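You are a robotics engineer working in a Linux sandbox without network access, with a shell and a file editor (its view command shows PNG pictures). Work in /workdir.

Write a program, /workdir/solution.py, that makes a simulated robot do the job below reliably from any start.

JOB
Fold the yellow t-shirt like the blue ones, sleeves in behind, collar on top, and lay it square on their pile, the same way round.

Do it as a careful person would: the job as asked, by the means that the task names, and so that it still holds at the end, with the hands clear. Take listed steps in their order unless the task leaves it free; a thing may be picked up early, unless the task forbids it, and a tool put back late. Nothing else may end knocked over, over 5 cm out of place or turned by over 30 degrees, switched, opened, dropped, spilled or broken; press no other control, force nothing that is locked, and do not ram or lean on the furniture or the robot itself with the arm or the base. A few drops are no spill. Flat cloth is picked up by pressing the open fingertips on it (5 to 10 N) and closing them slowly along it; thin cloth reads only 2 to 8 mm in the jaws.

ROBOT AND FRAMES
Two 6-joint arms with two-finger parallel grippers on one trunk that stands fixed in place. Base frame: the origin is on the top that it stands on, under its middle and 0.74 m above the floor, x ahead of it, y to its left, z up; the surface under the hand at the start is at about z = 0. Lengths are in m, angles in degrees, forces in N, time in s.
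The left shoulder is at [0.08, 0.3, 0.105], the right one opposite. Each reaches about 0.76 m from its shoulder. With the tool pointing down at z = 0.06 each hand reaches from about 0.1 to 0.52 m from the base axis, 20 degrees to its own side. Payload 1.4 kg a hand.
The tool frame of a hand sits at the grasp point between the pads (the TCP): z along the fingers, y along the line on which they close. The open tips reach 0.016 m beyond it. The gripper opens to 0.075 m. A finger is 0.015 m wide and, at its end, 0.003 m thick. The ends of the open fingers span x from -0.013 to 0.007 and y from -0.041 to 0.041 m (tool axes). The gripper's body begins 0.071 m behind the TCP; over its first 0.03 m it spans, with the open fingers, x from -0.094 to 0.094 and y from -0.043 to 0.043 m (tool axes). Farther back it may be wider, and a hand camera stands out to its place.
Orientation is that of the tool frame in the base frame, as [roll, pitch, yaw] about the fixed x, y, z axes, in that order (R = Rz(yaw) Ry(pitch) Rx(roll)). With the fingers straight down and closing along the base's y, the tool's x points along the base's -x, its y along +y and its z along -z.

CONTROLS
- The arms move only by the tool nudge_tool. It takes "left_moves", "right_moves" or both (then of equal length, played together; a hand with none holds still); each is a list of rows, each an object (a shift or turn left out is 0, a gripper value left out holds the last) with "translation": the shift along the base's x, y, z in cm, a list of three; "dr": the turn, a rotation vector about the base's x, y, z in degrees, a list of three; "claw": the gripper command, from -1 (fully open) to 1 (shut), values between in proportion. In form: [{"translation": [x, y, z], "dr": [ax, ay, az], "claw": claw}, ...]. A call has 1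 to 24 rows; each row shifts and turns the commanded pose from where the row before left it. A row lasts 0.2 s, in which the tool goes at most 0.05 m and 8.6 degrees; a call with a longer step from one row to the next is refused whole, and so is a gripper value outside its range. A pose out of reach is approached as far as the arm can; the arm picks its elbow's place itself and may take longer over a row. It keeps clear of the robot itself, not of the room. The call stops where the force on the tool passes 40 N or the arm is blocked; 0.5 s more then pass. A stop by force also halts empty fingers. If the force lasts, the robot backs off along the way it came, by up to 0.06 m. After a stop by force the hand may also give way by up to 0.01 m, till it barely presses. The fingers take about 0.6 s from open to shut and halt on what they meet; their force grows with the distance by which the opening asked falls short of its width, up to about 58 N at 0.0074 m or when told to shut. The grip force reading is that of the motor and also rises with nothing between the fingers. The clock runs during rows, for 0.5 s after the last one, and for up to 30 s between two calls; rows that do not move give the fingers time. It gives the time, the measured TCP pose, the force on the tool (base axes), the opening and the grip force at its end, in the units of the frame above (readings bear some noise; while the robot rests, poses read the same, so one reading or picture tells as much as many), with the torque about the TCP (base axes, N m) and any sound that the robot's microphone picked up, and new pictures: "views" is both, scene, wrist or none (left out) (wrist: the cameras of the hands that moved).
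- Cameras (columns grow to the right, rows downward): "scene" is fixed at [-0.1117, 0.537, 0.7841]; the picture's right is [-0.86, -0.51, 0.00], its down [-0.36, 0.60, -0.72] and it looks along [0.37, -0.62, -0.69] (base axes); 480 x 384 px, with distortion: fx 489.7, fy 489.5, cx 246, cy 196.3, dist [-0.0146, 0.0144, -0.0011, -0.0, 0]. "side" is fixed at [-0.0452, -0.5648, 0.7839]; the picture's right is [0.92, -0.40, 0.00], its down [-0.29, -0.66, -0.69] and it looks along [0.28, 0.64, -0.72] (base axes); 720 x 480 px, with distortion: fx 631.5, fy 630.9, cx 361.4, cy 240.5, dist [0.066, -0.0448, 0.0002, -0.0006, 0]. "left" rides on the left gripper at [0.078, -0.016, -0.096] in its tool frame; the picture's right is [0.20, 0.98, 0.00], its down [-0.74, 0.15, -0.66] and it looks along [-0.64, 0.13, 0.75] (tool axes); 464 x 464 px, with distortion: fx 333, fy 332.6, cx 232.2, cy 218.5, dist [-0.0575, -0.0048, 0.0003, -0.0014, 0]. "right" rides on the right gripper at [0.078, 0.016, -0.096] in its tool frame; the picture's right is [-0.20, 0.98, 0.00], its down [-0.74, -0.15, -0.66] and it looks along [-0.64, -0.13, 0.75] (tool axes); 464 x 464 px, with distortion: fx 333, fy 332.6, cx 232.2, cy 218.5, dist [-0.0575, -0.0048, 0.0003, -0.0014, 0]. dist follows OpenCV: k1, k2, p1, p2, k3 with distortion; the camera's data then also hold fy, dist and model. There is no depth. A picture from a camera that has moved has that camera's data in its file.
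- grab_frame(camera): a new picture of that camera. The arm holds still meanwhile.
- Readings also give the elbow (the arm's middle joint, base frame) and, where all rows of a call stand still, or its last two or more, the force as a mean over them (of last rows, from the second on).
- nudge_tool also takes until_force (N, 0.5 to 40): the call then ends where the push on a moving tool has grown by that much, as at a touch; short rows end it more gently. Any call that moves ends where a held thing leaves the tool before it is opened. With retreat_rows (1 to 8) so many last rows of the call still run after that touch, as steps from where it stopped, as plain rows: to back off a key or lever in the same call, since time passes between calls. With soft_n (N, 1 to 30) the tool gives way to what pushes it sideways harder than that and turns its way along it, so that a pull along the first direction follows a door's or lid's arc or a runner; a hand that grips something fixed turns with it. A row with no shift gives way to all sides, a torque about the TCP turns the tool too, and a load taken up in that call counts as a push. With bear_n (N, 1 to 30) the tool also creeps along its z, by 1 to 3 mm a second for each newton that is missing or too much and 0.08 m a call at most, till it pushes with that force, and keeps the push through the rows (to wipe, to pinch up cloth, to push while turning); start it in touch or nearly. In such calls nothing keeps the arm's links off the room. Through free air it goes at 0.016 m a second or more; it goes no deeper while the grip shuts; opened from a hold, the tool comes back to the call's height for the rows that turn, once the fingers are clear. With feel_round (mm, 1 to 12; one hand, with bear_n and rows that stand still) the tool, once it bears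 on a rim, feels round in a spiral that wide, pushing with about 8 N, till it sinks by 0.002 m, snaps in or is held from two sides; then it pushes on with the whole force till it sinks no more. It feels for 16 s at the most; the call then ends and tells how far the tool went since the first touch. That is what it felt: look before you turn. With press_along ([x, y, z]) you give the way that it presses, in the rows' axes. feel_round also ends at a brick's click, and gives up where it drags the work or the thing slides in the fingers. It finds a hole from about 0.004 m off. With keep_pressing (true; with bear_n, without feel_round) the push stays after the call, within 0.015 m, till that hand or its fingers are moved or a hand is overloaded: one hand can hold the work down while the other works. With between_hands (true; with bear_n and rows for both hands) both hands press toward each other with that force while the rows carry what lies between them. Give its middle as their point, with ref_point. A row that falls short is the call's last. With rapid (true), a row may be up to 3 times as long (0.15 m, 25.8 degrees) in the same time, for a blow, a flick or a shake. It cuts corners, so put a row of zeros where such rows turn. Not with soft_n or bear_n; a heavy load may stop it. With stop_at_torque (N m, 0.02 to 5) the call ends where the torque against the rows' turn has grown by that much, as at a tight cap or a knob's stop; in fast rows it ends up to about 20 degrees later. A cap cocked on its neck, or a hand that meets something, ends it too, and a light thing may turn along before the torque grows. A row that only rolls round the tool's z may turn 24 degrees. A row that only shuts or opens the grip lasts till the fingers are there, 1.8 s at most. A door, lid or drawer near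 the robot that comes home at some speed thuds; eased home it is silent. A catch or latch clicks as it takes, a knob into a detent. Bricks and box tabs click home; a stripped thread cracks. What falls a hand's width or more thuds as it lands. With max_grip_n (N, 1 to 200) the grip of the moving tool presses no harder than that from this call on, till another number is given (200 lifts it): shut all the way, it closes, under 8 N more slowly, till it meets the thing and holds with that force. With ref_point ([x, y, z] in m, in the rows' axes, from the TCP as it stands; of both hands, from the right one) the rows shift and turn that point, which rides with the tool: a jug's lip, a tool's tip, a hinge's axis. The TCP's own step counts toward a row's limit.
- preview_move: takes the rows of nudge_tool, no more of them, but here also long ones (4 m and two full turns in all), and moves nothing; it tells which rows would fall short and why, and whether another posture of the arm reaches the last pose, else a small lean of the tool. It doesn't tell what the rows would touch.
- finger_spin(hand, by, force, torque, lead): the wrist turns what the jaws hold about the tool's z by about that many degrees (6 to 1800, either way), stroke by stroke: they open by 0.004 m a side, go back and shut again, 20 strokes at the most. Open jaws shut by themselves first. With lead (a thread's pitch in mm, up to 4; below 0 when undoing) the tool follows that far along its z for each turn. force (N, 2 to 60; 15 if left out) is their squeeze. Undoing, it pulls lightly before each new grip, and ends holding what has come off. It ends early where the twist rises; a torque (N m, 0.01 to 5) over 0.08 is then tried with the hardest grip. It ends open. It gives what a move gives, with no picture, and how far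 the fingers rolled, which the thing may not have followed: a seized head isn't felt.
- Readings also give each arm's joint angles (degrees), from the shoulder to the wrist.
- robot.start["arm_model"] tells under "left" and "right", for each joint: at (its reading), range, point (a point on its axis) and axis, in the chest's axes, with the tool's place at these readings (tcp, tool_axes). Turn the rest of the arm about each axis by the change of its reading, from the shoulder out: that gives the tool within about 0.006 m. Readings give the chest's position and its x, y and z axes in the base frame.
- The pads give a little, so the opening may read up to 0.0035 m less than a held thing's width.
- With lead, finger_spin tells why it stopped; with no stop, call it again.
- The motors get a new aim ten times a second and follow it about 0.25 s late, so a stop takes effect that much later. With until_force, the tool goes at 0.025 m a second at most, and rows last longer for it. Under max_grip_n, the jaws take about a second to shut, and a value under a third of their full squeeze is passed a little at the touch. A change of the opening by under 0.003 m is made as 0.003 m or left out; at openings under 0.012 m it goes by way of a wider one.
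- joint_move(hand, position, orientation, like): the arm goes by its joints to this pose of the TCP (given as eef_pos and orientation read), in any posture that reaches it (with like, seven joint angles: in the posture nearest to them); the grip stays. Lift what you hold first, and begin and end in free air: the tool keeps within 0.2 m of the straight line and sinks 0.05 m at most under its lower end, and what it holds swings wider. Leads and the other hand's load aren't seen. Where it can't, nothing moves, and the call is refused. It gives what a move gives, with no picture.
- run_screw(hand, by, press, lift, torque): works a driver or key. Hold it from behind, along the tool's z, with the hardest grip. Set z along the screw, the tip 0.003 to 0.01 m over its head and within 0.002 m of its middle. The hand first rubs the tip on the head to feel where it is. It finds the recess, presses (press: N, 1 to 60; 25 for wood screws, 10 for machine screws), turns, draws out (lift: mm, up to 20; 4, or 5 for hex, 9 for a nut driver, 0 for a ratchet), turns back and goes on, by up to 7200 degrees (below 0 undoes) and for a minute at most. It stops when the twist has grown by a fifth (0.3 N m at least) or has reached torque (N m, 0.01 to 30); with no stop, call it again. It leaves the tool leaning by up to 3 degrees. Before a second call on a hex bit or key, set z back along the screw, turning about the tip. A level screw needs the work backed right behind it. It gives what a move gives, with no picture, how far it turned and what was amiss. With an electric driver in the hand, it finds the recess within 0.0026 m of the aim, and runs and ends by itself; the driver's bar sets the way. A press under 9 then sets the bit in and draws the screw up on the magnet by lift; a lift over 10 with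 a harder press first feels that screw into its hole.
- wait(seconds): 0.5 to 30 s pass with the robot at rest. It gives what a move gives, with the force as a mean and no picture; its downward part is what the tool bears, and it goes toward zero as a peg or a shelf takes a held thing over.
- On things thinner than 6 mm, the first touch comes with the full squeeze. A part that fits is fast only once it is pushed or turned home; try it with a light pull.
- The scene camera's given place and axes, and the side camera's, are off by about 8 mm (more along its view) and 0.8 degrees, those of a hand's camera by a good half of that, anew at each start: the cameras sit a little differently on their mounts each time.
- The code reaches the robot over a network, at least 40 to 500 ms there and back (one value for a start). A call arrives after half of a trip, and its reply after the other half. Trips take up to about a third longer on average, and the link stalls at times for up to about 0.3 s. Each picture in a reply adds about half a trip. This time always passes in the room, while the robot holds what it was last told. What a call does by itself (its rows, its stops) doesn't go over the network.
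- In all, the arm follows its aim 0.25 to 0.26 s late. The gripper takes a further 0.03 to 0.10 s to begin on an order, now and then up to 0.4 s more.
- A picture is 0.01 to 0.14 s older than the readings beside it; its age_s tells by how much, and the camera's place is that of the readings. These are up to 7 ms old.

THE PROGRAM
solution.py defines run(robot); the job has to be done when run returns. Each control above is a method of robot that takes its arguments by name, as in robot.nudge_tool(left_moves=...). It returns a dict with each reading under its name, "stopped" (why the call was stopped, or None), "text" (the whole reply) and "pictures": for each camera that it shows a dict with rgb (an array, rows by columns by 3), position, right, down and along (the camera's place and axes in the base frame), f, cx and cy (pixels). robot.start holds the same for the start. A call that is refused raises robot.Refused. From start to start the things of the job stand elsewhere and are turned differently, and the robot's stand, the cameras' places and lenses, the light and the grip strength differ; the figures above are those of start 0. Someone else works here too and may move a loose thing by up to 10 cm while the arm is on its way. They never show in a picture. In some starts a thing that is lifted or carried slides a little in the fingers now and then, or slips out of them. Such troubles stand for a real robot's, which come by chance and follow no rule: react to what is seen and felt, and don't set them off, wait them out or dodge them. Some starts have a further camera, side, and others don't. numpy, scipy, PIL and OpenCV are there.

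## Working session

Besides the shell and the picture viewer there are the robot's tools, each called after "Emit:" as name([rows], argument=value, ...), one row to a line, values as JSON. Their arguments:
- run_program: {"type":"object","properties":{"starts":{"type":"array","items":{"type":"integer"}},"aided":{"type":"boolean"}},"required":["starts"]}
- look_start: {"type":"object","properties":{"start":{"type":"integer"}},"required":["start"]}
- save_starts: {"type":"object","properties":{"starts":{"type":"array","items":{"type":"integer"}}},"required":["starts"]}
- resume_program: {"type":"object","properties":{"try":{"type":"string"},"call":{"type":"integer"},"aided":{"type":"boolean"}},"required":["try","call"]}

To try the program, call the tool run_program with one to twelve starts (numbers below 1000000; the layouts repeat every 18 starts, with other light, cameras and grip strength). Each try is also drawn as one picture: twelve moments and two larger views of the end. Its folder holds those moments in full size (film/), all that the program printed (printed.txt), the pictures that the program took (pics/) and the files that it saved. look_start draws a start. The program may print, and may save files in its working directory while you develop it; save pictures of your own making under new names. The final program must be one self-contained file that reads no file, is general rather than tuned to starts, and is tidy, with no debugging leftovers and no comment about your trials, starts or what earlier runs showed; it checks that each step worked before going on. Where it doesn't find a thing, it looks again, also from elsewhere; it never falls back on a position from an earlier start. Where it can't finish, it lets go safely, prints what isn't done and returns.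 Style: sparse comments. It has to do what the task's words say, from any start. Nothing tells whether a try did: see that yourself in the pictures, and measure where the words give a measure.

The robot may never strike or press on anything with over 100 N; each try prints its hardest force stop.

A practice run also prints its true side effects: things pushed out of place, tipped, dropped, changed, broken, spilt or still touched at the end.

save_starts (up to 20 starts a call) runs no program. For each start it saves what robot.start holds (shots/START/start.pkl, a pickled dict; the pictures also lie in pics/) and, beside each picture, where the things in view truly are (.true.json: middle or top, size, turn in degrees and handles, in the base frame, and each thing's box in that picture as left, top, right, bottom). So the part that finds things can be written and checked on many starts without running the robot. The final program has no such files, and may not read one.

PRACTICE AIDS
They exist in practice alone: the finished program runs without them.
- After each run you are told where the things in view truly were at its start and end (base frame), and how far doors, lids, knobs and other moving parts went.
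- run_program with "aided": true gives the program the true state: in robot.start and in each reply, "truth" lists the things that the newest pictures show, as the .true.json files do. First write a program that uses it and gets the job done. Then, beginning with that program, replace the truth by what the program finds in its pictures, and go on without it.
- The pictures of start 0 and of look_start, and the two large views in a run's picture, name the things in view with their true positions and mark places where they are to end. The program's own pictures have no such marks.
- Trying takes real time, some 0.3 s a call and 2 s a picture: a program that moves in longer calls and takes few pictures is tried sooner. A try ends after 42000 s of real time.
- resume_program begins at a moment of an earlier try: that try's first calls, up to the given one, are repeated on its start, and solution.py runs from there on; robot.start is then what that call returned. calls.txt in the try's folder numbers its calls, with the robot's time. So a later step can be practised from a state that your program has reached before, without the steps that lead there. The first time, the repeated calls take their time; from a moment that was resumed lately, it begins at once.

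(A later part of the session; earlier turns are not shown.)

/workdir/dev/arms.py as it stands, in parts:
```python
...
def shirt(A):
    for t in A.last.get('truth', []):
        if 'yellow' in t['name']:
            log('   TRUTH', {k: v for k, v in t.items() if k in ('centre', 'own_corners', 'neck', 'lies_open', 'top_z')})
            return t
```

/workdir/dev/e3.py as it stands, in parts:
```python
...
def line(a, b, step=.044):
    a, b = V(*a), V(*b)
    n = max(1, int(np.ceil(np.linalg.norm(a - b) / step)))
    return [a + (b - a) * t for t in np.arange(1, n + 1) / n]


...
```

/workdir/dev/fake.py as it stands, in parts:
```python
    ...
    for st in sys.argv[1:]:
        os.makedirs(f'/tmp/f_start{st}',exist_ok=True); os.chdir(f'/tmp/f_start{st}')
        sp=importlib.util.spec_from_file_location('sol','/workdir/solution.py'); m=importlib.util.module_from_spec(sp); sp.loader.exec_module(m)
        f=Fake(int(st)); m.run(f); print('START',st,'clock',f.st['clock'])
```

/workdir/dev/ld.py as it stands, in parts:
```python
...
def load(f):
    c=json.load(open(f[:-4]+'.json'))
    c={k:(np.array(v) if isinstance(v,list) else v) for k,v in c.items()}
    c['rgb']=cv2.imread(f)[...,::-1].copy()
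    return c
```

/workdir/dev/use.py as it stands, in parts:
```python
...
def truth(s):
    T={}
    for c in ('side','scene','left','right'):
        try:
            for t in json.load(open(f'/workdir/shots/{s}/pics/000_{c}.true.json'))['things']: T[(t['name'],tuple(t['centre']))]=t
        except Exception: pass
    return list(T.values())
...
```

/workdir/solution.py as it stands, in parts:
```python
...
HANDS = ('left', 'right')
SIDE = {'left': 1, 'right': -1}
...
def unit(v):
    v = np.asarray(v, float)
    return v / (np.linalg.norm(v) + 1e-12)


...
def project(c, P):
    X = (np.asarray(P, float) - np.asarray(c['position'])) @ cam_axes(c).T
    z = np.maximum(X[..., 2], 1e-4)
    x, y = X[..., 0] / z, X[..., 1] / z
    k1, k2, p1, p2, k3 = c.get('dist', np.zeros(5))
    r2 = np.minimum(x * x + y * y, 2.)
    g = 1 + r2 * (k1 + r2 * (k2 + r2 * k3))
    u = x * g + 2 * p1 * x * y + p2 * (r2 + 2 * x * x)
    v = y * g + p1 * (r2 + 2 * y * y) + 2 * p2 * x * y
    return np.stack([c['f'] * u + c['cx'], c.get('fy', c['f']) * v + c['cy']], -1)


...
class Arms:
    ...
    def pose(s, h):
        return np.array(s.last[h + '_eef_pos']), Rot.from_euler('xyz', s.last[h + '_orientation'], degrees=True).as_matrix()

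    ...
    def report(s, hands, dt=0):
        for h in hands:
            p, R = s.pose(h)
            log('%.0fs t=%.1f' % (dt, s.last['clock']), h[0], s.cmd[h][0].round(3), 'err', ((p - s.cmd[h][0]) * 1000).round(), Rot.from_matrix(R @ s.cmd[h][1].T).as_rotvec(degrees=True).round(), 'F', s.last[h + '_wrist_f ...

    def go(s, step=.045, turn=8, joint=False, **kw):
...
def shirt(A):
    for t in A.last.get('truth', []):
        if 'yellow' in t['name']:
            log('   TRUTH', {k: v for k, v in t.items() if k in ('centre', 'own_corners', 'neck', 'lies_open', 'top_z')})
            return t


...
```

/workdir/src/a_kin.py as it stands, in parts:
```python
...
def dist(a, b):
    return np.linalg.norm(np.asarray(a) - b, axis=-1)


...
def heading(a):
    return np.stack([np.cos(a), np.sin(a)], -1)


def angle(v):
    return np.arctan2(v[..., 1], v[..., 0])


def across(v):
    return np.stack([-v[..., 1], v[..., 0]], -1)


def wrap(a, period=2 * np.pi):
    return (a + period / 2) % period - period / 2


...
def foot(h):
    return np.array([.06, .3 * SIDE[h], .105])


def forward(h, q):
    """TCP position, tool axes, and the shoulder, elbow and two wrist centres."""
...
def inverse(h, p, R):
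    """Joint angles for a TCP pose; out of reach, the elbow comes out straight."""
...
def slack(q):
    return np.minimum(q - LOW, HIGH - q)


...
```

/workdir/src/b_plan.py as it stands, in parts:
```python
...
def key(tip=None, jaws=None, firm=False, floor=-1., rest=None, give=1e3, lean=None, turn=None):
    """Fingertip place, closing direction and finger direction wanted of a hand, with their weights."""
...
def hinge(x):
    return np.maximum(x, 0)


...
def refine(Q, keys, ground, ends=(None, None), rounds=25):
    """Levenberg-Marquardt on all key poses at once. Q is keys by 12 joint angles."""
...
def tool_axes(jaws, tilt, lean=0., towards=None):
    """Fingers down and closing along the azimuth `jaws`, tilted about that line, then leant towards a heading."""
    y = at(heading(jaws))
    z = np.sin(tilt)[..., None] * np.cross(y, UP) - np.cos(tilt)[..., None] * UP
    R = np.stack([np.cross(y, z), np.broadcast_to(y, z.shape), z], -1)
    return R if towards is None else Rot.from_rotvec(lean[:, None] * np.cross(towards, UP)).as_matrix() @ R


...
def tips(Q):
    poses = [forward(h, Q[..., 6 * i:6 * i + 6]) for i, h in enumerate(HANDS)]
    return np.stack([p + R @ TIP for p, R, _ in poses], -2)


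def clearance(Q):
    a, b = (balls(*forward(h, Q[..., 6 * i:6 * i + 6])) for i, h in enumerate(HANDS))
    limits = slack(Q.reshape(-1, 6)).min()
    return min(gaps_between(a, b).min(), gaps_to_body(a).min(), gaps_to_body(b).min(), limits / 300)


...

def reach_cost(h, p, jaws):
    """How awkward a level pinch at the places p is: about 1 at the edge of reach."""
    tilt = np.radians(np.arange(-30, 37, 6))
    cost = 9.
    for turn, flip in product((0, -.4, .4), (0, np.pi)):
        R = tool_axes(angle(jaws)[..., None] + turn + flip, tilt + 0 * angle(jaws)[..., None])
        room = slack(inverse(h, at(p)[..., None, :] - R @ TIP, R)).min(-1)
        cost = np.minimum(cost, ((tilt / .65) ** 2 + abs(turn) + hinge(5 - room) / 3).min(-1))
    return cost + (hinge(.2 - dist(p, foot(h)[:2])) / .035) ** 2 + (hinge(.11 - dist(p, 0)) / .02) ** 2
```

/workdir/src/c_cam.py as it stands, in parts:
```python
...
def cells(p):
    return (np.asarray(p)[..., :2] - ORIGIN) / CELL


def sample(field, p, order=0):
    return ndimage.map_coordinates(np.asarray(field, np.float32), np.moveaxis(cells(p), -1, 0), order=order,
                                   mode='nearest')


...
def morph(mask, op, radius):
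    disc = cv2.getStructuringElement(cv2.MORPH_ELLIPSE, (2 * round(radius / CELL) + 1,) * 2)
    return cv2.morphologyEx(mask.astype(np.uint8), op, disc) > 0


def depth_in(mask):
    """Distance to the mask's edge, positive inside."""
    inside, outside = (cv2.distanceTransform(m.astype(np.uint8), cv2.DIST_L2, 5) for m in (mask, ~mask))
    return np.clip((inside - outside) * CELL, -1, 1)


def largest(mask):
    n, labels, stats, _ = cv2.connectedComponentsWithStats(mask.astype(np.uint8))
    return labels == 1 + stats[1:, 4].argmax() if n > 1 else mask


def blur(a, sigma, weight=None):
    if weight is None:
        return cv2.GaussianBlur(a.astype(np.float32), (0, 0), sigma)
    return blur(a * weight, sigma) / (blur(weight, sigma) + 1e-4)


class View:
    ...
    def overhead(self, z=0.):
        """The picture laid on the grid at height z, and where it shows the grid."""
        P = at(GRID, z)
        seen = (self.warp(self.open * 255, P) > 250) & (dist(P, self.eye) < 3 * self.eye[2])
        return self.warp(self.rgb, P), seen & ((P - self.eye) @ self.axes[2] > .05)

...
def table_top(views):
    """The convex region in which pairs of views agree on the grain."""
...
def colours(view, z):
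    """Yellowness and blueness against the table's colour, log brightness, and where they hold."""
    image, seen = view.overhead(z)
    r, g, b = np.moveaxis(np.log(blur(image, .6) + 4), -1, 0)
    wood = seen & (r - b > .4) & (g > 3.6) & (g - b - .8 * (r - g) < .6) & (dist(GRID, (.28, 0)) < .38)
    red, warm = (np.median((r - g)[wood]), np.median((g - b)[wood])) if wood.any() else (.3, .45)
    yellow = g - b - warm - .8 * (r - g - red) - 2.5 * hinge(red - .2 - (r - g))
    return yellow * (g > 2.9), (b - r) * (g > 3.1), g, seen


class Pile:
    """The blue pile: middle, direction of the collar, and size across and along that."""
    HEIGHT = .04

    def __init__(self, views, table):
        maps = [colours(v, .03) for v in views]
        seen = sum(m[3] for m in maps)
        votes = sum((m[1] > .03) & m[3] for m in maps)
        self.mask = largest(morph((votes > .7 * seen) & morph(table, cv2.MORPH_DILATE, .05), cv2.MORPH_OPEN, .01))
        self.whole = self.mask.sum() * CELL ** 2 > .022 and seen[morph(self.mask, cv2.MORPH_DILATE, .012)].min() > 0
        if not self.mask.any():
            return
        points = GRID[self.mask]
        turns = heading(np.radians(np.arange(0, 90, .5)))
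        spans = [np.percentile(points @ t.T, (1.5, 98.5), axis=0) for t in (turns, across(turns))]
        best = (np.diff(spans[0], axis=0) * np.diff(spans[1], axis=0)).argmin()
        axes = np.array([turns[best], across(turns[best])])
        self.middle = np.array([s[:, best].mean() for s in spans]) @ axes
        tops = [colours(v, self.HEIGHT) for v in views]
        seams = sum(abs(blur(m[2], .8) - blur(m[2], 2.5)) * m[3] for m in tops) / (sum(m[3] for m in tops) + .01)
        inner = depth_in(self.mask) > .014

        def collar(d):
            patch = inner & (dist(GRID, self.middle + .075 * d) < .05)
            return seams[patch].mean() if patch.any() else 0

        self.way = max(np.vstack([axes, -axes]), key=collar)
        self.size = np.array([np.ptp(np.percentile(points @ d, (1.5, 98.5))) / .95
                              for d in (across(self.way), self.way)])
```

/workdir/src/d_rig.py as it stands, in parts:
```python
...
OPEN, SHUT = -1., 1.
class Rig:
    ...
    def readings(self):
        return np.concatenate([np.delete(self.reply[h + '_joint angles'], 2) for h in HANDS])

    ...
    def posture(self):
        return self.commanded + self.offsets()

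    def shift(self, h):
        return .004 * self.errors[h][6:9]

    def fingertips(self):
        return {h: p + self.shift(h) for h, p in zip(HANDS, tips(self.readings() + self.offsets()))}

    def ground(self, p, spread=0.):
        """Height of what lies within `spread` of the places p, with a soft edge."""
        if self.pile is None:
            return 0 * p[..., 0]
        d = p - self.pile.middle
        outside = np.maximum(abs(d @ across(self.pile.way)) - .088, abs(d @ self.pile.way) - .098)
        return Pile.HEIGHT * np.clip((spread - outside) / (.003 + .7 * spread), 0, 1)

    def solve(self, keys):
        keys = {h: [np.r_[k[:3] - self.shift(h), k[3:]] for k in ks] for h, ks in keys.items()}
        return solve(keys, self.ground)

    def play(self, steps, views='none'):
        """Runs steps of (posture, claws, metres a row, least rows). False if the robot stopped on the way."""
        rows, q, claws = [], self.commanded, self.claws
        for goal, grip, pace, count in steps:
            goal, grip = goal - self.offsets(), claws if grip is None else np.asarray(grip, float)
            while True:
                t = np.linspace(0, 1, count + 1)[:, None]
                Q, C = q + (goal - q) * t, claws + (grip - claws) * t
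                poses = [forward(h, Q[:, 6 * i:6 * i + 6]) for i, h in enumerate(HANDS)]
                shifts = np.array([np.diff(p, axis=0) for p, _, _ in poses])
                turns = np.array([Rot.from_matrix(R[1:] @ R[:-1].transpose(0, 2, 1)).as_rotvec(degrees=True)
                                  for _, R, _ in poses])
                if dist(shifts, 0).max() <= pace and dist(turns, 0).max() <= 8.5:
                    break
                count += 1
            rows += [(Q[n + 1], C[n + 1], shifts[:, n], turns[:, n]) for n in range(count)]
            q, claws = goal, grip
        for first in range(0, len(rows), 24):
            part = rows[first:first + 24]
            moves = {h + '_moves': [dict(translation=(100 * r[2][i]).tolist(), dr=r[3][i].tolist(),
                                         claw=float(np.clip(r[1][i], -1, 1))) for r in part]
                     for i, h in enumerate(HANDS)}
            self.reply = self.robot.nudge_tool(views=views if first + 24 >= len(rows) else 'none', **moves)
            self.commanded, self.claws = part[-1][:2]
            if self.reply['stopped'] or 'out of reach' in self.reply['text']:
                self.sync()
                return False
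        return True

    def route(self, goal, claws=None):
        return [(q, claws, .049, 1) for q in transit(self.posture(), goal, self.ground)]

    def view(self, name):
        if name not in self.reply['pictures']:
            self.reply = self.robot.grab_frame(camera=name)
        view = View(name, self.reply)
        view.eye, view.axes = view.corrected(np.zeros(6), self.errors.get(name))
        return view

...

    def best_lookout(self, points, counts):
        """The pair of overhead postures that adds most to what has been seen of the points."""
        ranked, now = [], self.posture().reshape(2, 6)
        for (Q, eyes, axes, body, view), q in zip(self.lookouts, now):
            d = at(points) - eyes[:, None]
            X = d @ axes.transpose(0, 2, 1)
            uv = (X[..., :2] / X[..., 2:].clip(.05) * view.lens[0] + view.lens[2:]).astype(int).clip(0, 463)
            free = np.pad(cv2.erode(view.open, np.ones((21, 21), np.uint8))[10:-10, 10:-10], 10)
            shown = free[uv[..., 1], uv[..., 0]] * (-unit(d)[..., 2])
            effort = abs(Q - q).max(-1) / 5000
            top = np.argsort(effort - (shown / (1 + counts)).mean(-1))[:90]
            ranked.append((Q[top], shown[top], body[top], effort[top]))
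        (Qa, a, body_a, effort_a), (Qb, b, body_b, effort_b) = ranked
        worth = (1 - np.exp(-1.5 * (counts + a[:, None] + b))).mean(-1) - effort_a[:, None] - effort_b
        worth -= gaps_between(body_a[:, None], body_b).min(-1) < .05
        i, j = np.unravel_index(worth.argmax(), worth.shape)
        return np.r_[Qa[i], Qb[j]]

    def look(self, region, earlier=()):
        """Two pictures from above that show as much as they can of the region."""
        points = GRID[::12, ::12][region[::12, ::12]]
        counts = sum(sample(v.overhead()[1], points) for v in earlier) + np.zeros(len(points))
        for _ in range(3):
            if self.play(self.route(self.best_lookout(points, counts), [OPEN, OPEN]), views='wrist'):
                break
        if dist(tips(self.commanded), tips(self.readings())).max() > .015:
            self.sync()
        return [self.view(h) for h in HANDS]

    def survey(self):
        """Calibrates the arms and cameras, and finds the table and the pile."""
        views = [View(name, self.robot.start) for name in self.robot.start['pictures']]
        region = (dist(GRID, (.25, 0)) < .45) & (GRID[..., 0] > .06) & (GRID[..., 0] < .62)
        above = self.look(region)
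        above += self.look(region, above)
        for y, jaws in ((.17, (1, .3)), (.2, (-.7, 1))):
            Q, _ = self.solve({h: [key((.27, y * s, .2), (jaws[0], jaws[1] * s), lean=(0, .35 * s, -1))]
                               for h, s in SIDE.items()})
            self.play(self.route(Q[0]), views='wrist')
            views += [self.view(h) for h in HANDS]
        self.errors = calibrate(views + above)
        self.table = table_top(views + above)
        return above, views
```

```bash
cd /workdir; python3 - <<'E'
s=open('src/b_plan.py').read()
a=s.index("def reach_cost")
s=s[:a]+'''def reach_table():
    """How awkward a level pinch is, by distance from the arm's foot and by the jaws' angle to that line."""
    r, jaws, tilt = np.meshgrid(np.arange(0, 1, .01), np.radians(np.arange(0, 181, 10)),
                                np.radians(np.arange(-30, 37, 3)), indexing='ij')
    cost = 99.
    for turn, flip in product((0, -.3, .3, -.6, .6), (0, np.pi)):
        R = tool_axes(jaws + turn + flip, tilt)
        room = slack(inverse('left', at(foot('left')[:2] + r[..., None] * (1, 0)) - R @ TIP, R)).min(-1)
        cost = np.minimum(cost, ((tilt / .65) ** 2 + 4 * turn ** 2 + hinge(6 - room) / 2).min(-1))
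    r = r[..., 0]
    return cost + (hinge(.22 - r) / .035) ** 2 + (hinge(r - .58) / .03) ** 2


REACH = reach_table()


def reach_cost(h, p, jaws=None):
    out = p - foot(h)[:2]
    turn = 90 + 0 * p[..., 0] if jaws is None else np.degrees(angle(jaws) - angle(out)) % 180
    cost = REACH[np.round(dist(out, 0) * 100).astype(int).clip(0, 99), np.round(turn / 10).astype(int)]
    return cost + (hinge(.11 - dist(p, 0)) / .02) ** 2 + (hinge(.07 - p[..., 0]) / .03) ** 2


def crossing_cost(left, right):
    """Grows as the arms, reaching for these two places, come in each other's way."""
    def gap(p, a, b):
        return dist(p, a + (b - a) * np.clip(dot(p - a, b - a) / dot(b - a, b - a), 0, 1)[..., None])

    a, b = foot('left')[:2], foot('right')[:2]
    apart = np.minimum(gap(left, b, right), gap(right, a, left))
    crossed = (angle(left - a) < angle(right - a)) & (angle(right - b) > angle(left - b))
    return (hinge(.16 - apart) / .025) ** 2 + 50 * crossed
'''
open('src/b_plan.py','w').write(s)
s=open('src/d_rig.py').read()
s=s.replace("def best_lookout(self, points, counts):","def best_lookout(self, points, earlier):")
s=s.replace("        ranked, now = [], self.posture().reshape(2, 6)\n","        ranked, now = [], self.posture().reshape(2, 6)\n        counts = sum(sample(v.overhead()[1], points) for v in earlier) + np.zeros(len(points))\n")
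s=s.replace("effort = abs(Q - q).max(-1) / 5000","effort = abs(Q - q).max(-1) / 5000 + sum(hinge(.1 - dist(eyes, v.eye)) for v in earlier)")
s=s.replace("        counts = sum(sample(v.overhead()[1], points) for v in earlier) + np.zeros(len(points))\n        for _ in range(3):\n            if self.play(self.route(self.best_lookout(points, counts)","        for _ in range(3):\n            if self.play(self.route(self.best_lookout(points, earlier)")
open('src/d_rig.py','w').write(s)
E
cat > dev/devlog.py <<'E'


import os, pickle, time
LOG = open('log.txt', 'w', buffering=1)
START = int(os.getcwd().split('start')[-1].split('_')[0]) if 'start' in os.getcwd() else 0
np.set_printoptions(suppress=True, linewidth=190, precision=3)
T0 = time.time()


def log(*a):
    print(*a, file=LOG)


def true_shirt(rig):
    return next((t for t in rig.reply.get('truth', []) if 'yellow' in t['name']), None)


def dump(name, rig, views, **more):
    vs = [dict(v.__dict__, rgb=cv2.imencode('.png', v.rgb)[1], open=np.packbits(v.open)) for v in views]
    pickle.dump(dict(views=vs, truth=true_shirt(rig), errors=rig.errors, table=np.packbits(rig.table), commanded=rig.commanded,
                     pile=rig.pile and (rig.pile.middle, rig.pile.way, rig.pile.size), **more), open(name + '.pkl', 'wb'))


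class Spy:
    def __init__(s, robot):
        s.robot, s.start, s.Refused = robot, robot.start, robot.Refused

    def __getattr__(s, name):
        def call(**kw):
            t = time.time()
            r = getattr(s.robot, name)(**kw)
            if name == 'nudge_tool':
                log('  %4.0f +%3.0fs t=%.1f n=%d' % (t - T0, time.time() - t, r['clock'], len(kw.get('left_moves') or kw.get('right_moves'))),
                    *['%s %s F%s op %.4f %.0f' % (h[0], np.array(r[h + '_eef_pos']), np.round(r[h + '_wrist_force']).astype(int), r[h + '_opening'], r[h + '_grip_force']) for h in HANDS],
                    r['stopped'] or '', *[l[:200] for l in r['text'].split('\n') if 'reach' in l or 'sound' in l])
            return r
        return call
E
cat > dev/x1.py <<'E'


def silhouette(rig, views):
    z = rig.ground(GRID) + .005
    maps = [colours(v, z) for v in views]
    seen = sum(m[3] for m in maps)
    yellow = np.min([np.where(m[3], np.maximum(m[0], (m[2] < 3.1) * 1.), 9) for m in maps], 0)
    votes = sum((m[0] > .24) & m[3] for m in maps)
    mask = (yellow > .24) & (votes > 0) & morph(rig.table, cv2.MORPH_DILATE, .06)
    mask = largest(morph(morph(mask, cv2.MORPH_OPEN, .002), cv2.MORPH_CLOSE, .004))
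    return ndimage.binary_fill_holes(mask), seen


def observe(rig, region):
    views = rig.look(region)
    mask, seen = silhouette(rig, views)
    views += rig.look(morph(mask, cv2.MORPH_DILATE, .05) if mask.sum() > 500 else region, views)
    return silhouette(rig, views)[0], views


def floor_cost(rig):
    stand = (dist(GRID, 0) < .065) | (abs(GRID[..., 0] - .06) < .055) & (abs(abs(GRID[..., 1]) - .3) < .11)
    far = np.minimum(*(dist(GRID, foot(h)[:2]) for h in HANDS))
    return blur(hinge(.01 - depth_in(rig.table)) * 600 + 40 * stand + 10 * rig.ground(GRID, .015) / Pile.HEIGHT + 200 * hinge(far - .52), 5)


def candidates():
    x, y, a = np.meshgrid(np.arange(.06, .6, .02), np.arange(-.44, .45, .02), np.radians(np.arange(0, 360, 10)))
    return np.c_[x.ravel(), y.ravel()], heading(a.ravel())


def lay_place(rig, hands, span, length, width, side=None, later=(), middle=None):
    """Middle of the held edge, its direction (right to left), and the direction the cloth trails in."""
    O, U = candidates()
    field = floor_cost(rig)
    best = []
    for s in (side,) if side else (1, -1):
        V = s * across(U)
        foot_print = np.array(list(product(np.linspace(-.5, .5, 6) * width, np.linspace(.02, 1, 7) * length)))
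        cost = sample(field, O[:, None] + foot_print[:, :1] * U[:, None] + foot_print[:, 1:] * V[:, None]).mean(1)
        ends = {h: O + SIDE[h] * U * span / 2 for h in hands}
        for h, p in ends.items():
            r = dist(p + V * (length + .05), foot(h)[:2])
            cost += reach_cost(h, p) + (hinge(r - .58) / .03) ** 2 + (hinge(.24 - r) / .03) ** 2 + (hinge(.06 - (p + V * (length + .05))[:, 0]) / .03) ** 2
        if len(hands) == 2:
            cost += crossing_cost(*ends.values()) + crossing_cost(*(p + V * length for p in ends.values()))
        for group in later:
            P = [O + a * U + b * V for a, b in group]
            cost += np.minimum(*(reach_cost('left', l) + reach_cost('right', r) + crossing_cost(l, r) for l, r in (P, P[::-1])))
        cost += 1.5 * dist(O + V * length / 2, (.27, 0))
        i = cost.argmin()
        best.append((cost[i], O[i], U[i], V[i]))
    return min(best, key=lambda b: b[0])


def turned(v, a):
    return heading(angle(v) + a)


def handle(rig, grasps, path, opening=.04, spread=False, pace=.04):
    """Pinches the cloth, carries it through the path and lets go."""
    keys = {}
    for h, (p, jaws) in grasps.items():
        z, (end, last) = rig.ground(p), path[-1][h]
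        keys[h] = [key(at(p, z + .1), jaws), key(at(p, z + .025), jaws, True), key(at(p, z - .01), jaws, True), key(at(p, z + .05), jaws)]
        keys[h] += [key(*stop[h]) for stop in path[:-1]]
        keys[h] += [key(end, last, True), key(at(end, rig.ground(end) - .003), last, True), key(at(end, end[2] + .04), last), key(at(end, end[2] + .12), last)]
    Q, cost = rig.solve(keys)
    miss = max(dist(tips(Q)[:, HANDS.index(h)] + rig.shift(h), np.array(k)[:, :3]).max() for h, k in keys.items())
    log('handle', {h: (p, np.degrees(angle(j)).round()) for h, (p, j) in grasps.items()}, 'cost %.0f clear %.3f miss %.3f' % (cost, clearance(Q), miss))
    ready, shut = ([c if h in grasps else OPEN for h in HANDS] for c in (1 - 2 * opening / .075, SHUT))
    press = Q[2] + (Q[1] - Q[2]) * .06
    steps = rig.route(Q[0], ready) + [(Q[1], None, .04, 1), (press, None, .015, 1)]
    ok = rig.play(steps)
    ok = ok and rig.play([(Q[2], shut, .01, 5), (press, None, .01, 2), (Q[3], None, .02, 1)], views='wrist')
    held = ok and all(rig.reply[h + '_opening'] > .0008 for h in grasps)
    if held:
        ok = rig.play([(q, None, pace, 1) for q in Q[4:-4]] + [(Q[-4], None, .02, 1)] + [(Q[-3], None, .01, 2)] * spread
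                      + [(Q[-3] + .05 * (Q[-4] - Q[-3]) if spread else Q[-4] + .03 * (Q[-3] - Q[-4]), ready, .01, 4), (Q[-2], None, .02, 1), (Q[-1], None, .04, 1)])
    if not (held and ok):
        log('FAILED', ok, held)
        q = rig.posture()
        rig.play([(q, [OPEN, OPEN], .02, 2)])
        now = rig.fingertips()
        keys = {h: np.array([key(now[h] + .08 * UP) if h in grasps else key(now[h])]) for h in HANDS}
        rig.play([(refine(q[None], keys, rig.ground, (q, None))[0][0], None, .03, 1)])
    return held and ok


def lay_path(grasps, inward, span, length, O, U, V, ground):
    """Lifts the cloth clear, and draws it down onto the table."""
    P = {h: g[0] for h, g in grasps.items()}
    mid = np.mean(list(P.values()), 0)
    half = (P['left'] - P['right']) / 2 if len(P) == 2 else 1e-6 * U
    top = length + .025
    start = O + V * (length + .05)
    swing = wrap(angle(U) - angle(half))
    twist = {}
    for h in P:
        if len(P) == 2:
            goal = unit(V - SIDE[h] * U)
            twist[h] = swing + np.clip(wrap(angle(goal) - angle(inward[h]) - swing, np.pi), -.8, .8)
        else:
            twist[h] = wrap(angle(V) - angle(inward[h]), np.pi)
    path = []

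    def add(m, z, t):
        arm = heading(angle(half) + swing * t) * (dist(half, 0) * (1 - t) + span / 2 * t)
        path.append({h: (at(m + SIDE[h] * arm, max(z, ground(m + SIDE[h] * arm, .03) + .01)), turned(grasps[h][1], twist[h] * t)) for h in P})
    for t in np.linspace(0, 1, 6)[1:]:
        add(mid + (start - mid) * t ** 1.5, .05 + (top - .05) * min(1, 1.25 * t), t)
    for t in np.linspace(0, 1, 6)[1:]:
        add(start + (O + .045 * V - start) * t, top + (.035 - top) * t, 1)
    add(O, .01, 1)
    return path


def tip_at(mask, p):
    edge = GRID[mask & ~morph(mask, cv2.MORPH_ERODE, .002)]
    p = edge[dist(edge, p).argmin()]
    return p, unit(GRID[mask & (dist(GRID, p) < .05)].mean(0) - p)


def run(robot):
    rig = Rig(Spy(robot))
    above, others = rig.survey()
    rig.pile = Pile(above, rig.table)
    if not rig.pile.whole:
        above += rig.look(morph(rig.pile.mask, cv2.MORPH_DILATE, .12), above)
        rig.pile = Pile(above, rig.table)
    dump('survey', rig, above + others)
    mask, _ = silhouette(rig, above)
    radial, spread = START // 18 % 2, START // 36 % 2

    def grasp(p, d):
        return (p + d * .01, d) if radial else (p + d * .018, across(d))

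    O = V = None
    for step in range(6):
        t = true_shirt(rig)
        pts = GRID[mask]
        if step == 0:
            edge = GRID[mask & ~morph(mask, cv2.MORPH_ERODE, .002)]
            sharp = sample(blur(mask, 10), edge) + 5 * rig.ground(edge, .05) + .05 * np.minimum(*(reach_cost(h, edge) for h in HANDS))
            picks = [edge[sharp.argmin()]]
        elif step == 1:
            picks = [pts[(pts @ V).argmax()]]
        elif step == 2:
            picks = [pts[(pts @ V).argmax()], pts[(pts @ V).argmin()]]
        else:
            C = np.array(t['own_corners'])[:, :2]
            picks = C[2:] if step == 4 else C[:2]
        ends = [tip_at(mask, p) for p in picks]
        if step > 2:
            ends = [e if dist(e[0], p) < .025 else (p, unit(pts.mean(0) - p)) for e, p in zip(ends, picks)]
        G = [grasp(*e) for e in ends]
        if len(G) == 1:
            hands = [min(HANDS, key=lambda h: reach_cost(h, *G[0]) + dist(G[0][0], foot(h)[:2]))]
        else:
            hands = min((HANDS, HANDS[::-1]), key=lambda hs: sum(reach_cost(h, *g) for h, g in zip(hs, G)) + crossing_cost(G[hs.index('left')][0], G[hs.index('right')][0]))
        grasps = {h: G[hands.index(h)] for h in HANDS if h in hands}
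        inward = {h: e[1] for h, e in zip(hands, ends)}
        apart = dist(G[0][0], G[-1][0])
        span, length, width, later = [(0, .42, .16, [((0, 0), (0, .38))]), (0, .44, .18, [((0, 0), (0, .43))]), (min(apart + .015, .43), .27, .36, []),
                                      (.26, .39, .32, [((-.2, .32), (.2, .32))]), (.385, .35, .32, [((-.14, .33), (.14, .33))]), (.26, .39, .32, [((-.2, .32), (.2, .32))])][step]
        cost, O, U, V = lay_place(rig, list(grasps), span, length, width, later=later)
        log('STEP', step, 'place %.1f' % cost, O, U, V, 'apart %.3f' % apart)
        ok = handle(rig, grasps, lay_path(grasps, inward, span, length, O, U, V, rig.ground), spread=spread)
        mask, views = observe(rig, dist(GRID, O + V * length / 2 if ok else pts.mean(0)) < .28)
        t = true_shirt(rig)
        log('AREA %.3f' % (mask.sum() * CELL ** 2), t and t['lies_open'])
        dump('step%d' % step, rig, views, grasps=grasps, place=(O, U, V), ok=ok)
E
cat > mk2.sh <<'E'
#!/bin/sh
cd /workdir; if [ $# -gt 0 ]; then cat src/[a-y]*.py dev/devlog.py "$@" > solution.py; else cat src/*.py > solution.py; fi; python3 -m py_compile solution.py
E
chmod +x mk2.sh; ./mk2.sh dev/x1.py
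cat > dev/fake2.py <<'E'
"""Stand-in that renders a calibrated table mosaic, to catch crashes before a slow try."""
import sys,os,pickle,json,time,numpy as np
st=int(sys.argv[1]); os.makedirs(f'/tmp/f_start{st}',exist_ok=True); os.chdir(f'/tmp/f_start{st}')
exec(compile(open('/workdir/solution.py').read(),'/workdir/solution.py','exec'))
L=st%18
def truth(s):
    T={}
    for c in ('side','scene'):
        for t in json.load(open(f'/workdir/shots/{s}/pics/000_{c}.true.json'))['things']: T[(t['name'],tuple(t['centre']))]=t
    return list(T.values())
class Fake:
    class Refused(Exception): pass
    def __init__(s):
        s.start=pickle.load(open(f'/workdir/shots/{L}/start.pkl','rb')); s.st=dict(s.start); s.T=truth(L)
        rng=np.random.default_rng(0); n=blur(rng.normal(size=GRID.shape[:2]),2.5)*.8
        s.tex=np.clip(np.array([200,150,95.])*np.exp(n)[...,None],0,255).astype(np.uint8); s.tex[(GRID[...,0]>.62)|(abs(GRID[...,1])>.42)]=(120,115,110)
        p=max([t for t in s.T if 'blue' in t['name']],key=lambda t:t['centre'][2]); w=heading(np.radians(p['yaw']+90)); d=GRID-p['centre'][:2]
        s.tex[(abs(d@w)<.1)&(abs(d@across(w))<.09)]=(90,115,160); s.tex[(abs(dist(d,w*.09)-.05)<.004)&(d@w<.1)]=(50,65,100)
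        s.y=dict(next(t for t in s.T if 'yellow' in t['name'])); s.shape=dist(GRID,s.y['centre'][:2])<.09
        s.cam={h:s.start['pictures'][h] for h in HANDS}; s.pose={h:forward(h,np.delete(s.start[h+'_joint angles'],2))[:2] for h in HANDS}; s.p0=dict(s.pose); s.claw={h:-1 for h in HANDS}; s.trail=[]
        s.start=s.reply(list(s.start['pictures']))
    def reply(s,cams):
        r=dict(s.st,stopped=None,text='',pictures={},truth=[s.y])
        for h in HANDS:
            p,R=s.pose[h]; r[h+'_joint angles']=np.insert(inverse(h,p,R),2,0).tolist(); r[h+'_eef_pos']=p.tolist(); r[h+'_opening']=max(.003,(1-s.claw[h])*.0375)
        tex=s.tex.copy(); tex[s.shape]=(190,145,42)
        for c in cams:
            pic=dict(s.st['pictures'][c],dist=np.zeros(5))
            if c in HANDS:
                (p,R),(p0,R0)=s.pose[c],s.p0[c]; pic['position']=p+R@R0.T@(np.array(pic['position'])-p0)
                for k in ('right','down','along'): pic[k]=R@R0.T@pic[k]
            v,u=np.indices(pic['rgb'].shape[:2]); d=np.stack([(u-pic['cx'])/pic['f'],(v-pic['cy'])/pic['fy'],0*u+1],-1)@np.array([pic[k] for k in('right','down','along')])
            P=cells(pic['position']-d*pic['position'][2]/np.minimum(d[...,2:],-.01)).astype(np.float32); pic['rgb']=cv2.remap(tex,P[...,1],P[...,0],1); r['pictures'][c]=pic
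        return r
    def nudge_tool(s,views='none',**kw):
        n=len(kw.get('left_moves') or kw['right_moves']); assert n<=24
        for i in range(n):
            was=[h for h in HANDS if s.claw[h]>.9]
            for h in HANDS:
                if h+'_moves' not in kw: continue
                r=kw[h+'_moves'][i]; d=np.array(r['translation'])/100; w=np.array(r['dr']); assert dist(d,0)<=.05 and dist(w,0)<=8.6
                p,R=s.pose[h]; s.pose[h]=p+d,Rot.from_rotvec(w,degrees=True).as_matrix()@R; s.claw[h]=r['claw']
            q=np.concatenate([inverse(h,*s.pose[h]) for h in HANDS])
            if clearance(q)<.005: print('FAKE tight',s.st['clock'],clearance(q).round(3),q.round())
            if was: s.trail.append(np.mean([s.pose[h][0] for h in was],0))
            if was and all(s.claw[h]<=.9 for h in was): s.dropped(was); s.trail=[]
        s.st['clock']+=.2*n+.9
        return s.reply(HANDS if views!='none' else [])
    def dropped(s,was):
        o=s.trail[-1][:2]; v=unit(s.trail[-12][:2]-o); u=across(v); d=GRID-o; w=.05+dist(s.pose[was[0]][0],s.pose[was[-1]][0])/2
        s.shape=(d@v>0)&(d@v<.38)&(abs(d@u)<w-.02); s.y['own_corners']=[at(o+a*u+b*v).tolist() for a,b in((-.14,0),(.14,0),(-.2,.32),(.2,.32))]
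    def grab_frame(s,camera): return s.reply([camera])
t=time.time(); f=Fake(); run(f); print('START',st,'clock',f.st['clock'],'cpu',time.time()-t)
E
python3 dev/fake2.py 0; grep -v '^  ' /tmp/f_start0/log.txt | cut -c1-220
```

```text
STEP 0 place 0.2 [ 0.28 -0.3 ] [0.94  0.342] [-0.342  0.94 ] apart 0.000Traceback (most recent call last):
  File "/workdir/dev/fake2.py", line 53, in <module>
    t=time.time(); f=Fake(); run(f); print('START',st,'clock',f.st['clock'],'cpu',time.time()-t)
                             ~~~^^^
  File "/workdir/solution.py", line 888, in run
    ok = handle(rig, grasps, lay_path(grasps, inward, span, length, O, U, V, rig.ground), spread=spread)
  File "/workdir/solution.py", line 787, in handle
    keys[h] += [key(end, last, True), key(at(end, rig.ground(end) - .003), last, True), key(at(end, end[2] + .04), last), key(at(end, end[2] + .12), last)]
                                                  ~~~~~~~~~~^^^^^
  File "/workdir/solution.py", line 582, in ground
    d = p - self.pile.middle
        ~~^~~~~~~~~~~~~~~~~~
ValueError: operands could not be broadcast together with shapes (3,) (2,) 
```

```bash
cd /workdir; sed -i 's/d = p - self.pile.middle/d = p[..., :2] - self.pile.middle/' src/d_rig.py; ./mk2.sh dev/x1.py; for s in 0 14; do python3 dev/fake2.py $s | tail -8 | cut -c1-200; grep -v '^  ' /tmp/f_start$s/log.txt | grep -v AREA | sed 's/array//g;s/np.float64//g' | cut -c1-200; done
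```

```text
START 0 clock 190.80000000000007 cpu 13.845239400863647
STEP 0 place 0.2 [ 0.28 -0.3 ] [0.94  0.342] [-0.342  0.94 ] apart 0.000
handle {'right': (([ 0.179, -0.004]), (9.0))} cost 11 clear 0.020 miss 0.000
STEP 1 place 0.7 [ 0.14 -0.1 ] [-0.94   0.342] [0.342 0.94 ] apart 0.000
handle {'left': (([0.146, 0.037]), (61.0))} cost 25 clear 0.020 miss 0.000
STEP 2 place 1.4 [ 0.18 -0.24] [-0.643  0.766] [0.766 0.643] apart 0.343
handle {'left': (([0.263, 0.242]), (5.0)), 'right': (([ 0.139, -0.078]), (126.0))} cost 16 clear 0.020 miss 0.000
STEP 3 place 2.8 [ 0.18 -0.26] [-0.5    0.866] [0.866 0.5  ] apart 0.281
handle {'left': (([ 0.104, -0.122]), (130.0)), 'right': (([ 0.286, -0.336]), (131.0))} cost 30 clear 0.020 miss 0.001
STEP 4 place 1.8 [ 0.2  -0.24] [-0.174  0.985] [0.985 0.174] apart 0.370
handle {'left': (([0.355, 0.054]), (-4.0)), 'right': (([ 0.539, -0.267]), (-116.0))} cost 27 clear 0.020 miss 0.000
STEP 5 place 2.8 [ 0.18 -0.26] [-0.5    0.866] [0.866 0.5  ] apart 0.279
handle {'left': (([ 0.192, -0.097]), (101.0)), 'right': (([ 0.246, -0.371]), (101.0))} cost 27 clear 0.020 miss 0.001
START 14 clock 185.5 cpu 14.524767398834229
STEP 0 place 0.0 [0.3  0.22] [-0.985  0.174] [-0.174 -0.985] apart 0.000
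handle {'left': (([0.265, 0.134]), (132.0))} cost 16 clear 0.020 miss 0.000
STEP 1 place 0.0 [ 0.32 -0.24] [0.985 0.174] [-0.174  0.985] apart 0.000
handle {'right': (([ 0.23 , -0.135]), (137.0))} cost 14 clear 0.020 miss 0.000
STEP 2 place 0.0 [ 0.18 -0.08] [-0.5    0.866] [0.866 0.5  ] apart 0.341
handle {'left': (([0.252, 0.115]), (43.0)), 'right': (([ 0.315, -0.22 ]), (-170.0))} cost 13 clear 0.020 miss 0.000
STEP 3 place 0.8 [ 0.18 -0.24] [-0.643  0.766] [0.766 0.643] apart 0.281
handle {'left': (([0.128, 0.055]), (120.0)), 'right': (([ 0.266, -0.189]), (120.0))} cost 28 clear 0.016 miss 0.001
STEP 4 place 0.3 [ 0.18 -0.24] [-0.5    0.866] [0.866 0.5  ] apart 0.370
handle {'left': (([0.299, 0.099]), (6.0)), 'right': (([ 0.535, -0.185]), (-107.0))} cost 23 clear 0.016 miss 0.000
STEP 5 place 0.8 [ 0.18 -0.24] [-0.643  0.766] [0.766 0.643] apart 0.280
handle {'left': (([ 0.124, -0.107]), (120.0)), 'right': (([ 0.267, -0.347]), (121.0))} cost 28 clear 0.020 miss 0.001
```

```bash
cd /workdir; python3 - <<'E'
s=open('src/c_cam.py').read()
s=s.replace("return yellow * (g > 2.9), (b - r) * (g > 3.1), g, seen","return yellow * (g > 2.9), (b - r) * (g > 3.1), g, seen, r - g - red")
s=s.replace("class Pile:",'''def clutter(views):
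    """Where things lie that are neither table nor t-shirt."""
    maps = [colours(v, .015) for v in views]
    odd = sum((abs(m[4]) > .17) & (m[0] < .2) & (m[1] < 0) & m[3] for m in maps)
    return morph(morph((odd > .7 * sum(m[3] for m in maps)) & (odd > 1), cv2.MORPH_CLOSE, .008), cv2.MORPH_OPEN, .018)


class Pile:''')
open('src/c_cam.py','w').write(s)
s=open('src/d_rig.py').read()
s=s.replace("        self.table = table_top(views + above)\n","        self.table, self.clutter = table_top(views + above), clutter(views + above)\n")
open('src/d_rig.py','w').write(s)
s=open('dev/x1.py').read()
s=s.replace("40 * stand","40 * (stand | morph(rig.clutter, cv2.MORPH_DILATE, .03))")
open('dev/x1.py','w').write(s)
E
./mk2.sh dev/x1.py; python3 dev/fake2.py 9 | tail -3
```

```text
START 9 clock 173.50000000000003 cpu 14.128888845443726
```

Emit:
run_program(starts=[10,0,7,34,20,31,53,45,37,69,58,68], aided=true)

```text
start 10: the program ran to its end; ended at 241 s after 50 calls; force stops 0; side effects: none; picture: runs/008_start10/film.png
truly, at the start (base frame, m): yellow t-shirt middle [0.152, 0.023, 0.028], its own corners (two of the hem, then the upper outer ends) [[0.121, 0.083, 0.002], [0.187, 0.073, 0.002], [0.235, 0.041, 0.001], [0.131, -0.001, 0.001]], the middle of its top edge [0.224, 0.01, 0.02], 23% lying open; folded blue t-shirt middle [0.451, 0.195, 0.03], turned 157.0 degrees; folded blue t-shirt middle [0.453, 0.193, 0.01], turned 154.0 degrees
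truly, at the end (base frame, m): yellow t-shirt middle [0.292, -0.143, 0.007], its own corners (two of the hem, then the upper outer ends) [[0.115, -0.133, 0.034], [0.268, -0.301, 0.014], [0.468, -0.173, 0.018], [0.283, 0.03, 0.021]], the middle of its top edge [0.422, -0.053, 0.002], 75% lying open

start 0: the program ran to its end; ended at 251 s after 49 calls; force stops 0; side effects: attic tee is still touched; picture: runs/008_start0/film.png
truly, at the start (base frame, m): yellow t-shirt middle [0.173, -0.074, 0.028], its own corners (two of the hem, then the upper outer ends) [[0.151, -0.011, 0.002], [0.215, -0.03, 0.002], [0.258, -0.069, 0.001], [0.149, -0.095, 0.001]], the middle of its top edge [0.242, -0.097, 0.02], 23% lying open; folded blue t-shirt middle [0.388, 0.016, 0.03], turned -156.0 degrees; folded blue t-shirt middle [0.398, 0.014, 0.01], turned -159.0 degrees
truly, at the end (base frame, m): yellow t-shirt middle [0.263, -0.122, 0.021], its own corners (two of the hem, then the upper outer ends) [[0.116, -0.188, 0.015], [0.257, -0.295, 0.019], [0.427, -0.088, 0.011], [0.231, -0.019, 0.001]], the middle of its top edge [0.336, -0.007, 0.05], 60% lying open; folded blue t-shirt middle [0.388, 0.016, 0.03], turned -156.0 degrees; folded blue t-shirt middle [0.398, 0.014, 0.01], turned -159.0 degrees

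start 7: the program ran to its end; ended at 236 s after 48 calls; force stops 0; side effects: none; picture: runs/008_start7/film.png
truly, at the start (base frame, m): yellow t-shirt middle [0.216, -0.072, 0.028], its own corners (two of the hem, then the upper outer ends) [[0.171, -0.022, 0.002], [0.238, -0.016, 0.002], [0.292, -0.035, 0.001], [0.201, -0.1, 0.001]], the middle of its top edge [0.288, -0.068, 0.02], 23% lying open; folded blue t-shirt middle [0.487, 0.101, 0.03], turned -148.0 degrees; folded blue t-shirt middle [0.493, 0.101, 0.01], turned -151.0 degrees
truly, at the end (base frame, m): yellow t-shirt middle [0.309, -0.166, 0.007], its own corners (two of the hem, then the upper outer ends) [[0.148, -0.147, 0.029], [0.231, -0.352, 0.019], [0.497, -0.267, 0.009], [0.345, -0.028, 0.017]], the middle of its top edge [0.436, -0.064, 0.008], 77% lying open

start 34: the program ran to its end; ended at 222 s after 42 calls; force stops 0; side effects: attic tee is still touched; picture: runs/008_start34/film.png
truly, at the start (base frame, m): yellow t-shirt middle [0.208, 0.01, 0.028], its own corners (two of the hem, then the upper outer ends) [[0.187, 0.074, 0.002], [0.25, 0.053, 0.002], [0.293, 0.014, 0.001], [0.183, -0.01, 0.001]], the middle of its top edge [0.277, -0.014, 0.02], 23% lying open; folded blue t-shirt middle [0.482, 0.182, 0.03], turned -172.0 degrees; folded blue t-shirt middle [0.491, 0.177, 0.01], turned -175.0 degrees
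truly, at the end (base frame, m): yellow t-shirt middle [0.176, -0.116, 0.011], its own corners (two of the hem, then the upper outer ends) [[0.038, -0.155, 0.002], [0.24, -0.31, 0.014], [0.192, -0.119, 0.025], [0.244, 0.012, 0.008]], the middle of its top edge [0.154, -0.025, 0.026], 44% lying open

start 20: the program ran to its end; ended at 191 s after 42 calls; force stops 0; side effects: none; picture: runs/008_start20/film.png
truly, at the start (base frame, m): yellow t-shirt middle [0.267, -0.117, 0.028], its own corners (two of the hem, then the upper outer ends) [[0.219, -0.07, 0.002], [0.285, -0.06, 0.002], [0.341, -0.076, 0.001], [0.253, -0.146, 0.001]], the middle of its top edge [0.339, -0.109, 0.02], 23% lying open; folded blue t-shirt middle [0.451, 0.012, 0.03], turned 173.0 degrees; folded blue t-shirt middle [0.456, 0.007, 0.01], turned 171.0 degrees
truly, at the end (base frame, m): yellow t-shirt middle [0.179, -0.138, 0.012], its own corners (two of the hem, then the upper outer ends) [[0.107, -0.158, 0.011], [0.251, -0.341, 0.017], [0.201, -0.107, 0.022], [0.258, 0.025, 0.001]], the middle of its top edge [0.077, -0.034, 0.005], 38% lying open; folded blue t-shirt middle [0.451, 0.012, 0.03], turned 173.0 degrees; folded blue t-shirt middle [0.456, 0.007, 0.01], turned 171.0 degrees

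start 31: the program ran to its end; ended at 258 s after 48 calls; force stops 0; side effects: none; picture: runs/008_start31/film.png
truly, at the start (base frame, m): yellow t-shirt middle [0.279, -0.036, 0.028], its own corners (two of the hem, then the upper outer ends) [[0.221, -0.069, 0.002], [0.229, -0.003, 0.002], [0.259, 0.046, 0.001], [0.304, -0.057, 0.001]], the middle of its top edge [0.29, 0.036, 0.02], 23% lying open; folded blue t-shirt middle [0.319, 0.223, 0.03], turned -88.0 degrees; folded blue t-shirt middle [0.325, 0.228, 0.01], turned -91.0 degrees; green napkin middle [0.441, -0.426, 0.019], its own corners [[0.454, -0.422, 0.001], [0.481, -0.54, 0.026], [0.506, -0.47, 0.032], [0.342, -0.342, 0.001]], 24% lying open; napkin holder middle [0.27, -0.7, 0.009], turned -90.0 degrees
truly, at the end (base frame, m): yellow t-shirt middle [0.272, -0.205, 0.01], its own corners (two of the hem, then the upper outer ends) [[0.225, 0.0, 0.012], [0.091, -0.136, 0.007], [0.261, -0.377, 0.001], [0.468, -0.167, 0.003]], the middle of its top edge [0.278, -0.25, 0.002], 63% lying open; folded blue t-shirt middle [0.319, 0.223, 0.03], turned -88.0 degrees

start 53: the program ran to its end; ended at 219 s after 52 calls; force stops 0; side effects: none; picture: runs/008_start53/film.png
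truly, at the start (base frame, m): yellow t-shirt middle [0.223, 0.044, 0.028], its own corners (two of the hem, then the upper outer ends) [[0.194, 0.105, 0.002], [0.26, 0.091, 0.002], [0.306, 0.057, 0.001], [0.2, 0.021, 0.001]], the middle of its top edge [0.293, 0.027, 0.02], 23% lying open; folded blue t-shirt middle [0.483, 0.136, 0.03], turned 175.0 degrees; folded blue t-shirt middle [0.487, 0.131, 0.01], turned 172.0 degrees
truly, at the end (base frame, m): yellow t-shirt middle [0.396, 0.111, 0.033], its own corners (two of the hem, then the upper outer ends) [[0.542, -0.044, 0.002], [0.453, 0.136, 0.042], [0.27, 0.265, 0.006], [0.435, 0.039, 0.027]], the middle of its top edge [0.326, 0.193, 0.001], 34% lying open; folded blue t-shirt middle [0.483, 0.136, 0.03], turned 175.0 degrees; folded blue t-shirt middle [0.487, 0.131, 0.01], turned 172.0 degrees

start 45: the program ran to its end; ended at 244 s after 50 calls; force stops 0; side effects: none; picture: runs/008_start45/film.png
truly, at the start (base frame, m): yellow t-shirt middle [0.178, -0.029, 0.028], its own corners (two of the hem, then the upper outer ends) [[0.219, 0.024, 0.002], [0.237, -0.041, 0.002], [0.228, -0.097, 0.001], [0.147, -0.02, 0.001]], the middle of its top edge [0.195, -0.1, 0.02], 23% lying open; folded blue t-shirt middle [0.417, -0.171, 0.03], turned 111.0 degrees; folded blue t-shirt middle [0.416, -0.174, 0.01], turned 108.0 degrees
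truly, at the end (base frame, m): yellow t-shirt middle [0.296, 0.277, 0.014], its own corners (two of the hem, then the upper outer ends) [[0.248, 0.361, 0.019], [0.195, 0.353, 0.017], [0.28, 0.183, 0.001], [0.389, 0.202, 0.011]], the middle of its top edge [0.38, 0.221, 0.002], 43% lying open; folded blue t-shirt middle [0.417, -0.171, 0.03], turned 111.0 degrees; folded blue t-shirt middle [0.416, -0.174, 0.01], turned 108.0 degrees

start 37: the program ran to its end; ended at 230 s after 49 calls; force stops 0; side effects: attic tee is still touched; picture: runs/008_start37/film.png
truly, at the start (base frame, m): yellow t-shirt middle [0.259, -0.016, 0.028], its own corners (two of the hem, then the upper outer ends) [[0.233, 0.046, 0.002], [0.298, 0.03, 0.002], [0.343, -0.005, 0.001], [0.236, -0.038, 0.001]], the middle of its top edge [0.329, -0.035, 0.02], 23% lying open; folded blue t-shirt middle [0.554, -0.04, 0.03], turned -180.0 degrees; folded blue t-shirt middle [0.559, -0.046, 0.01], turned 177.0 degrees
truly, at the end (base frame, m): yellow t-shirt middle [0.207, 0.169, 0.011], its own corners (two of the hem, then the upper outer ends) [[0.107, 0.168, 0.034], [0.26, 0.382, 0.021], [0.059, 0.17, 0.008], [0.227, 0.032, 0.004]], the middle of its top edge [0.252, 0.031, 0.002], 41% lying open

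start 69: the program ran to its end; ended at 228 s after 46 calls; force stops 0; side effects: attic tee is still touched; picture: runs/008_start69/film.png
truly, at the start (base frame, m): yellow t-shirt middle [0.275, -0.087, 0.028], its own corners (two of the hem, then the upper outer ends) [[0.237, -0.031, 0.002], [0.304, -0.034, 0.002], [0.355, -0.06, 0.001], [0.256, -0.113, 0.001]], the middle of its top edge [0.347, -0.092, 0.02], 23% lying open; folded blue t-shirt middle [0.497, 0.088, 0.03], turned -143.0 degrees; folded blue t-shirt middle [0.499, 0.089, 0.01], turned -146.0 degrees
truly, at the end (base frame, m): yellow t-shirt middle [0.133, -0.127, 0.018], its own corners (two of the hem, then the upper outer ends) [[0.238, -0.084, 0.002], [0.18, -0.273, 0.002], [0.209, -0.103, 0.001], [0.18, 0.015, 0.001]], the middle of its top edge [0.108, -0.086, 0.002], 32% lying open

start 58: the program ran to its end; ended at 240 s after 48 calls; force stops 0; side effects: none; picture: runs/008_start58/film.png
truly, at the start (base frame, m): yellow t-shirt middle [0.136, -0.003, 0.028], its own corners (two of the hem, then the upper outer ends) [[0.117, 0.061, 0.002], [0.18, 0.038, 0.002], [0.22, -0.003, 0.001], [0.11, -0.022, 0.001]], the middle of its top edge [0.203, -0.03, 0.02], 23% lying open; folded blue t-shirt middle [0.456, -0.081, 0.03], turned 174.0 degrees; folded blue t-shirt middle [0.461, -0.086, 0.01], turned 172.0 degrees
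truly, at the end (base frame, m): yellow t-shirt middle [0.238, 0.253, 0.015], its own corners (two of the hem, then the upper outer ends) [[0.231, 0.349, 0.008], [0.095, 0.13, 0.003], [0.316, 0.1, 0.008], [0.288, 0.314, 0.023]], the middle of its top edge [0.192, 0.277, 0.002], 34% lying open; folded blue t-shirt middle [0.456, -0.081, 0.03], turned 174.0 degrees; folded blue t-shirt middle [0.461, -0.086, 0.01], turned 172.0 degrees

start 68: the program ran to its end; ended at 247 s after 49 calls; force stops 0; side effects: sale tees tipped; sale tees was pushed out of place; sale tees was pushed out of place; picture: runs/008_start68/film.png
truly, at the start (base frame, m): yellow t-shirt middle [0.322, 0.182, 0.028], its own corners (two of the hem, then the upper outer ends) [[0.276, 0.134, 0.002], [0.265, 0.2, 0.002], [0.28, 0.255, 0.001], [0.352, 0.169, 0.001]], the middle of its top edge [0.313, 0.254, 0.02], 23% lying open; green napkin middle [0.491, -0.176, 0.019], its own corners [[0.504, -0.172, 0.001], [0.531, -0.29, 0.026], [0.556, -0.22, 0.032], [0.392, -0.092, 0.001]], 24% lying open; napkin holder middle [0.32, -0.45, 0.009], turned -90.0 degrees; folded blue t-shirt middle [0.243, 0.407, 0.03], turned -80.0 degrees; folded blue t-shirt middle [0.248, 0.416, 0.01], turned -83.0 degrees; turned post middle [0.143, -0.381, 0.042], turned -90.0 degrees; drilled post block middle [0.143, -0.45, 0.011], turned -90.0 degrees
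truly, at the end (base frame, m): yellow t-shirt middle [0.34, 0.209, 0.008], its own corners (two of the hem, then the upper outer ends) [[0.125, 0.159, 0.007], [0.252, 0.339, 0.015], [0.496, 0.262, 0.017], [0.333, 0.046, 0.001]], the middle of its top edge [0.496, 0.144, 0.002], 71% lying open
```

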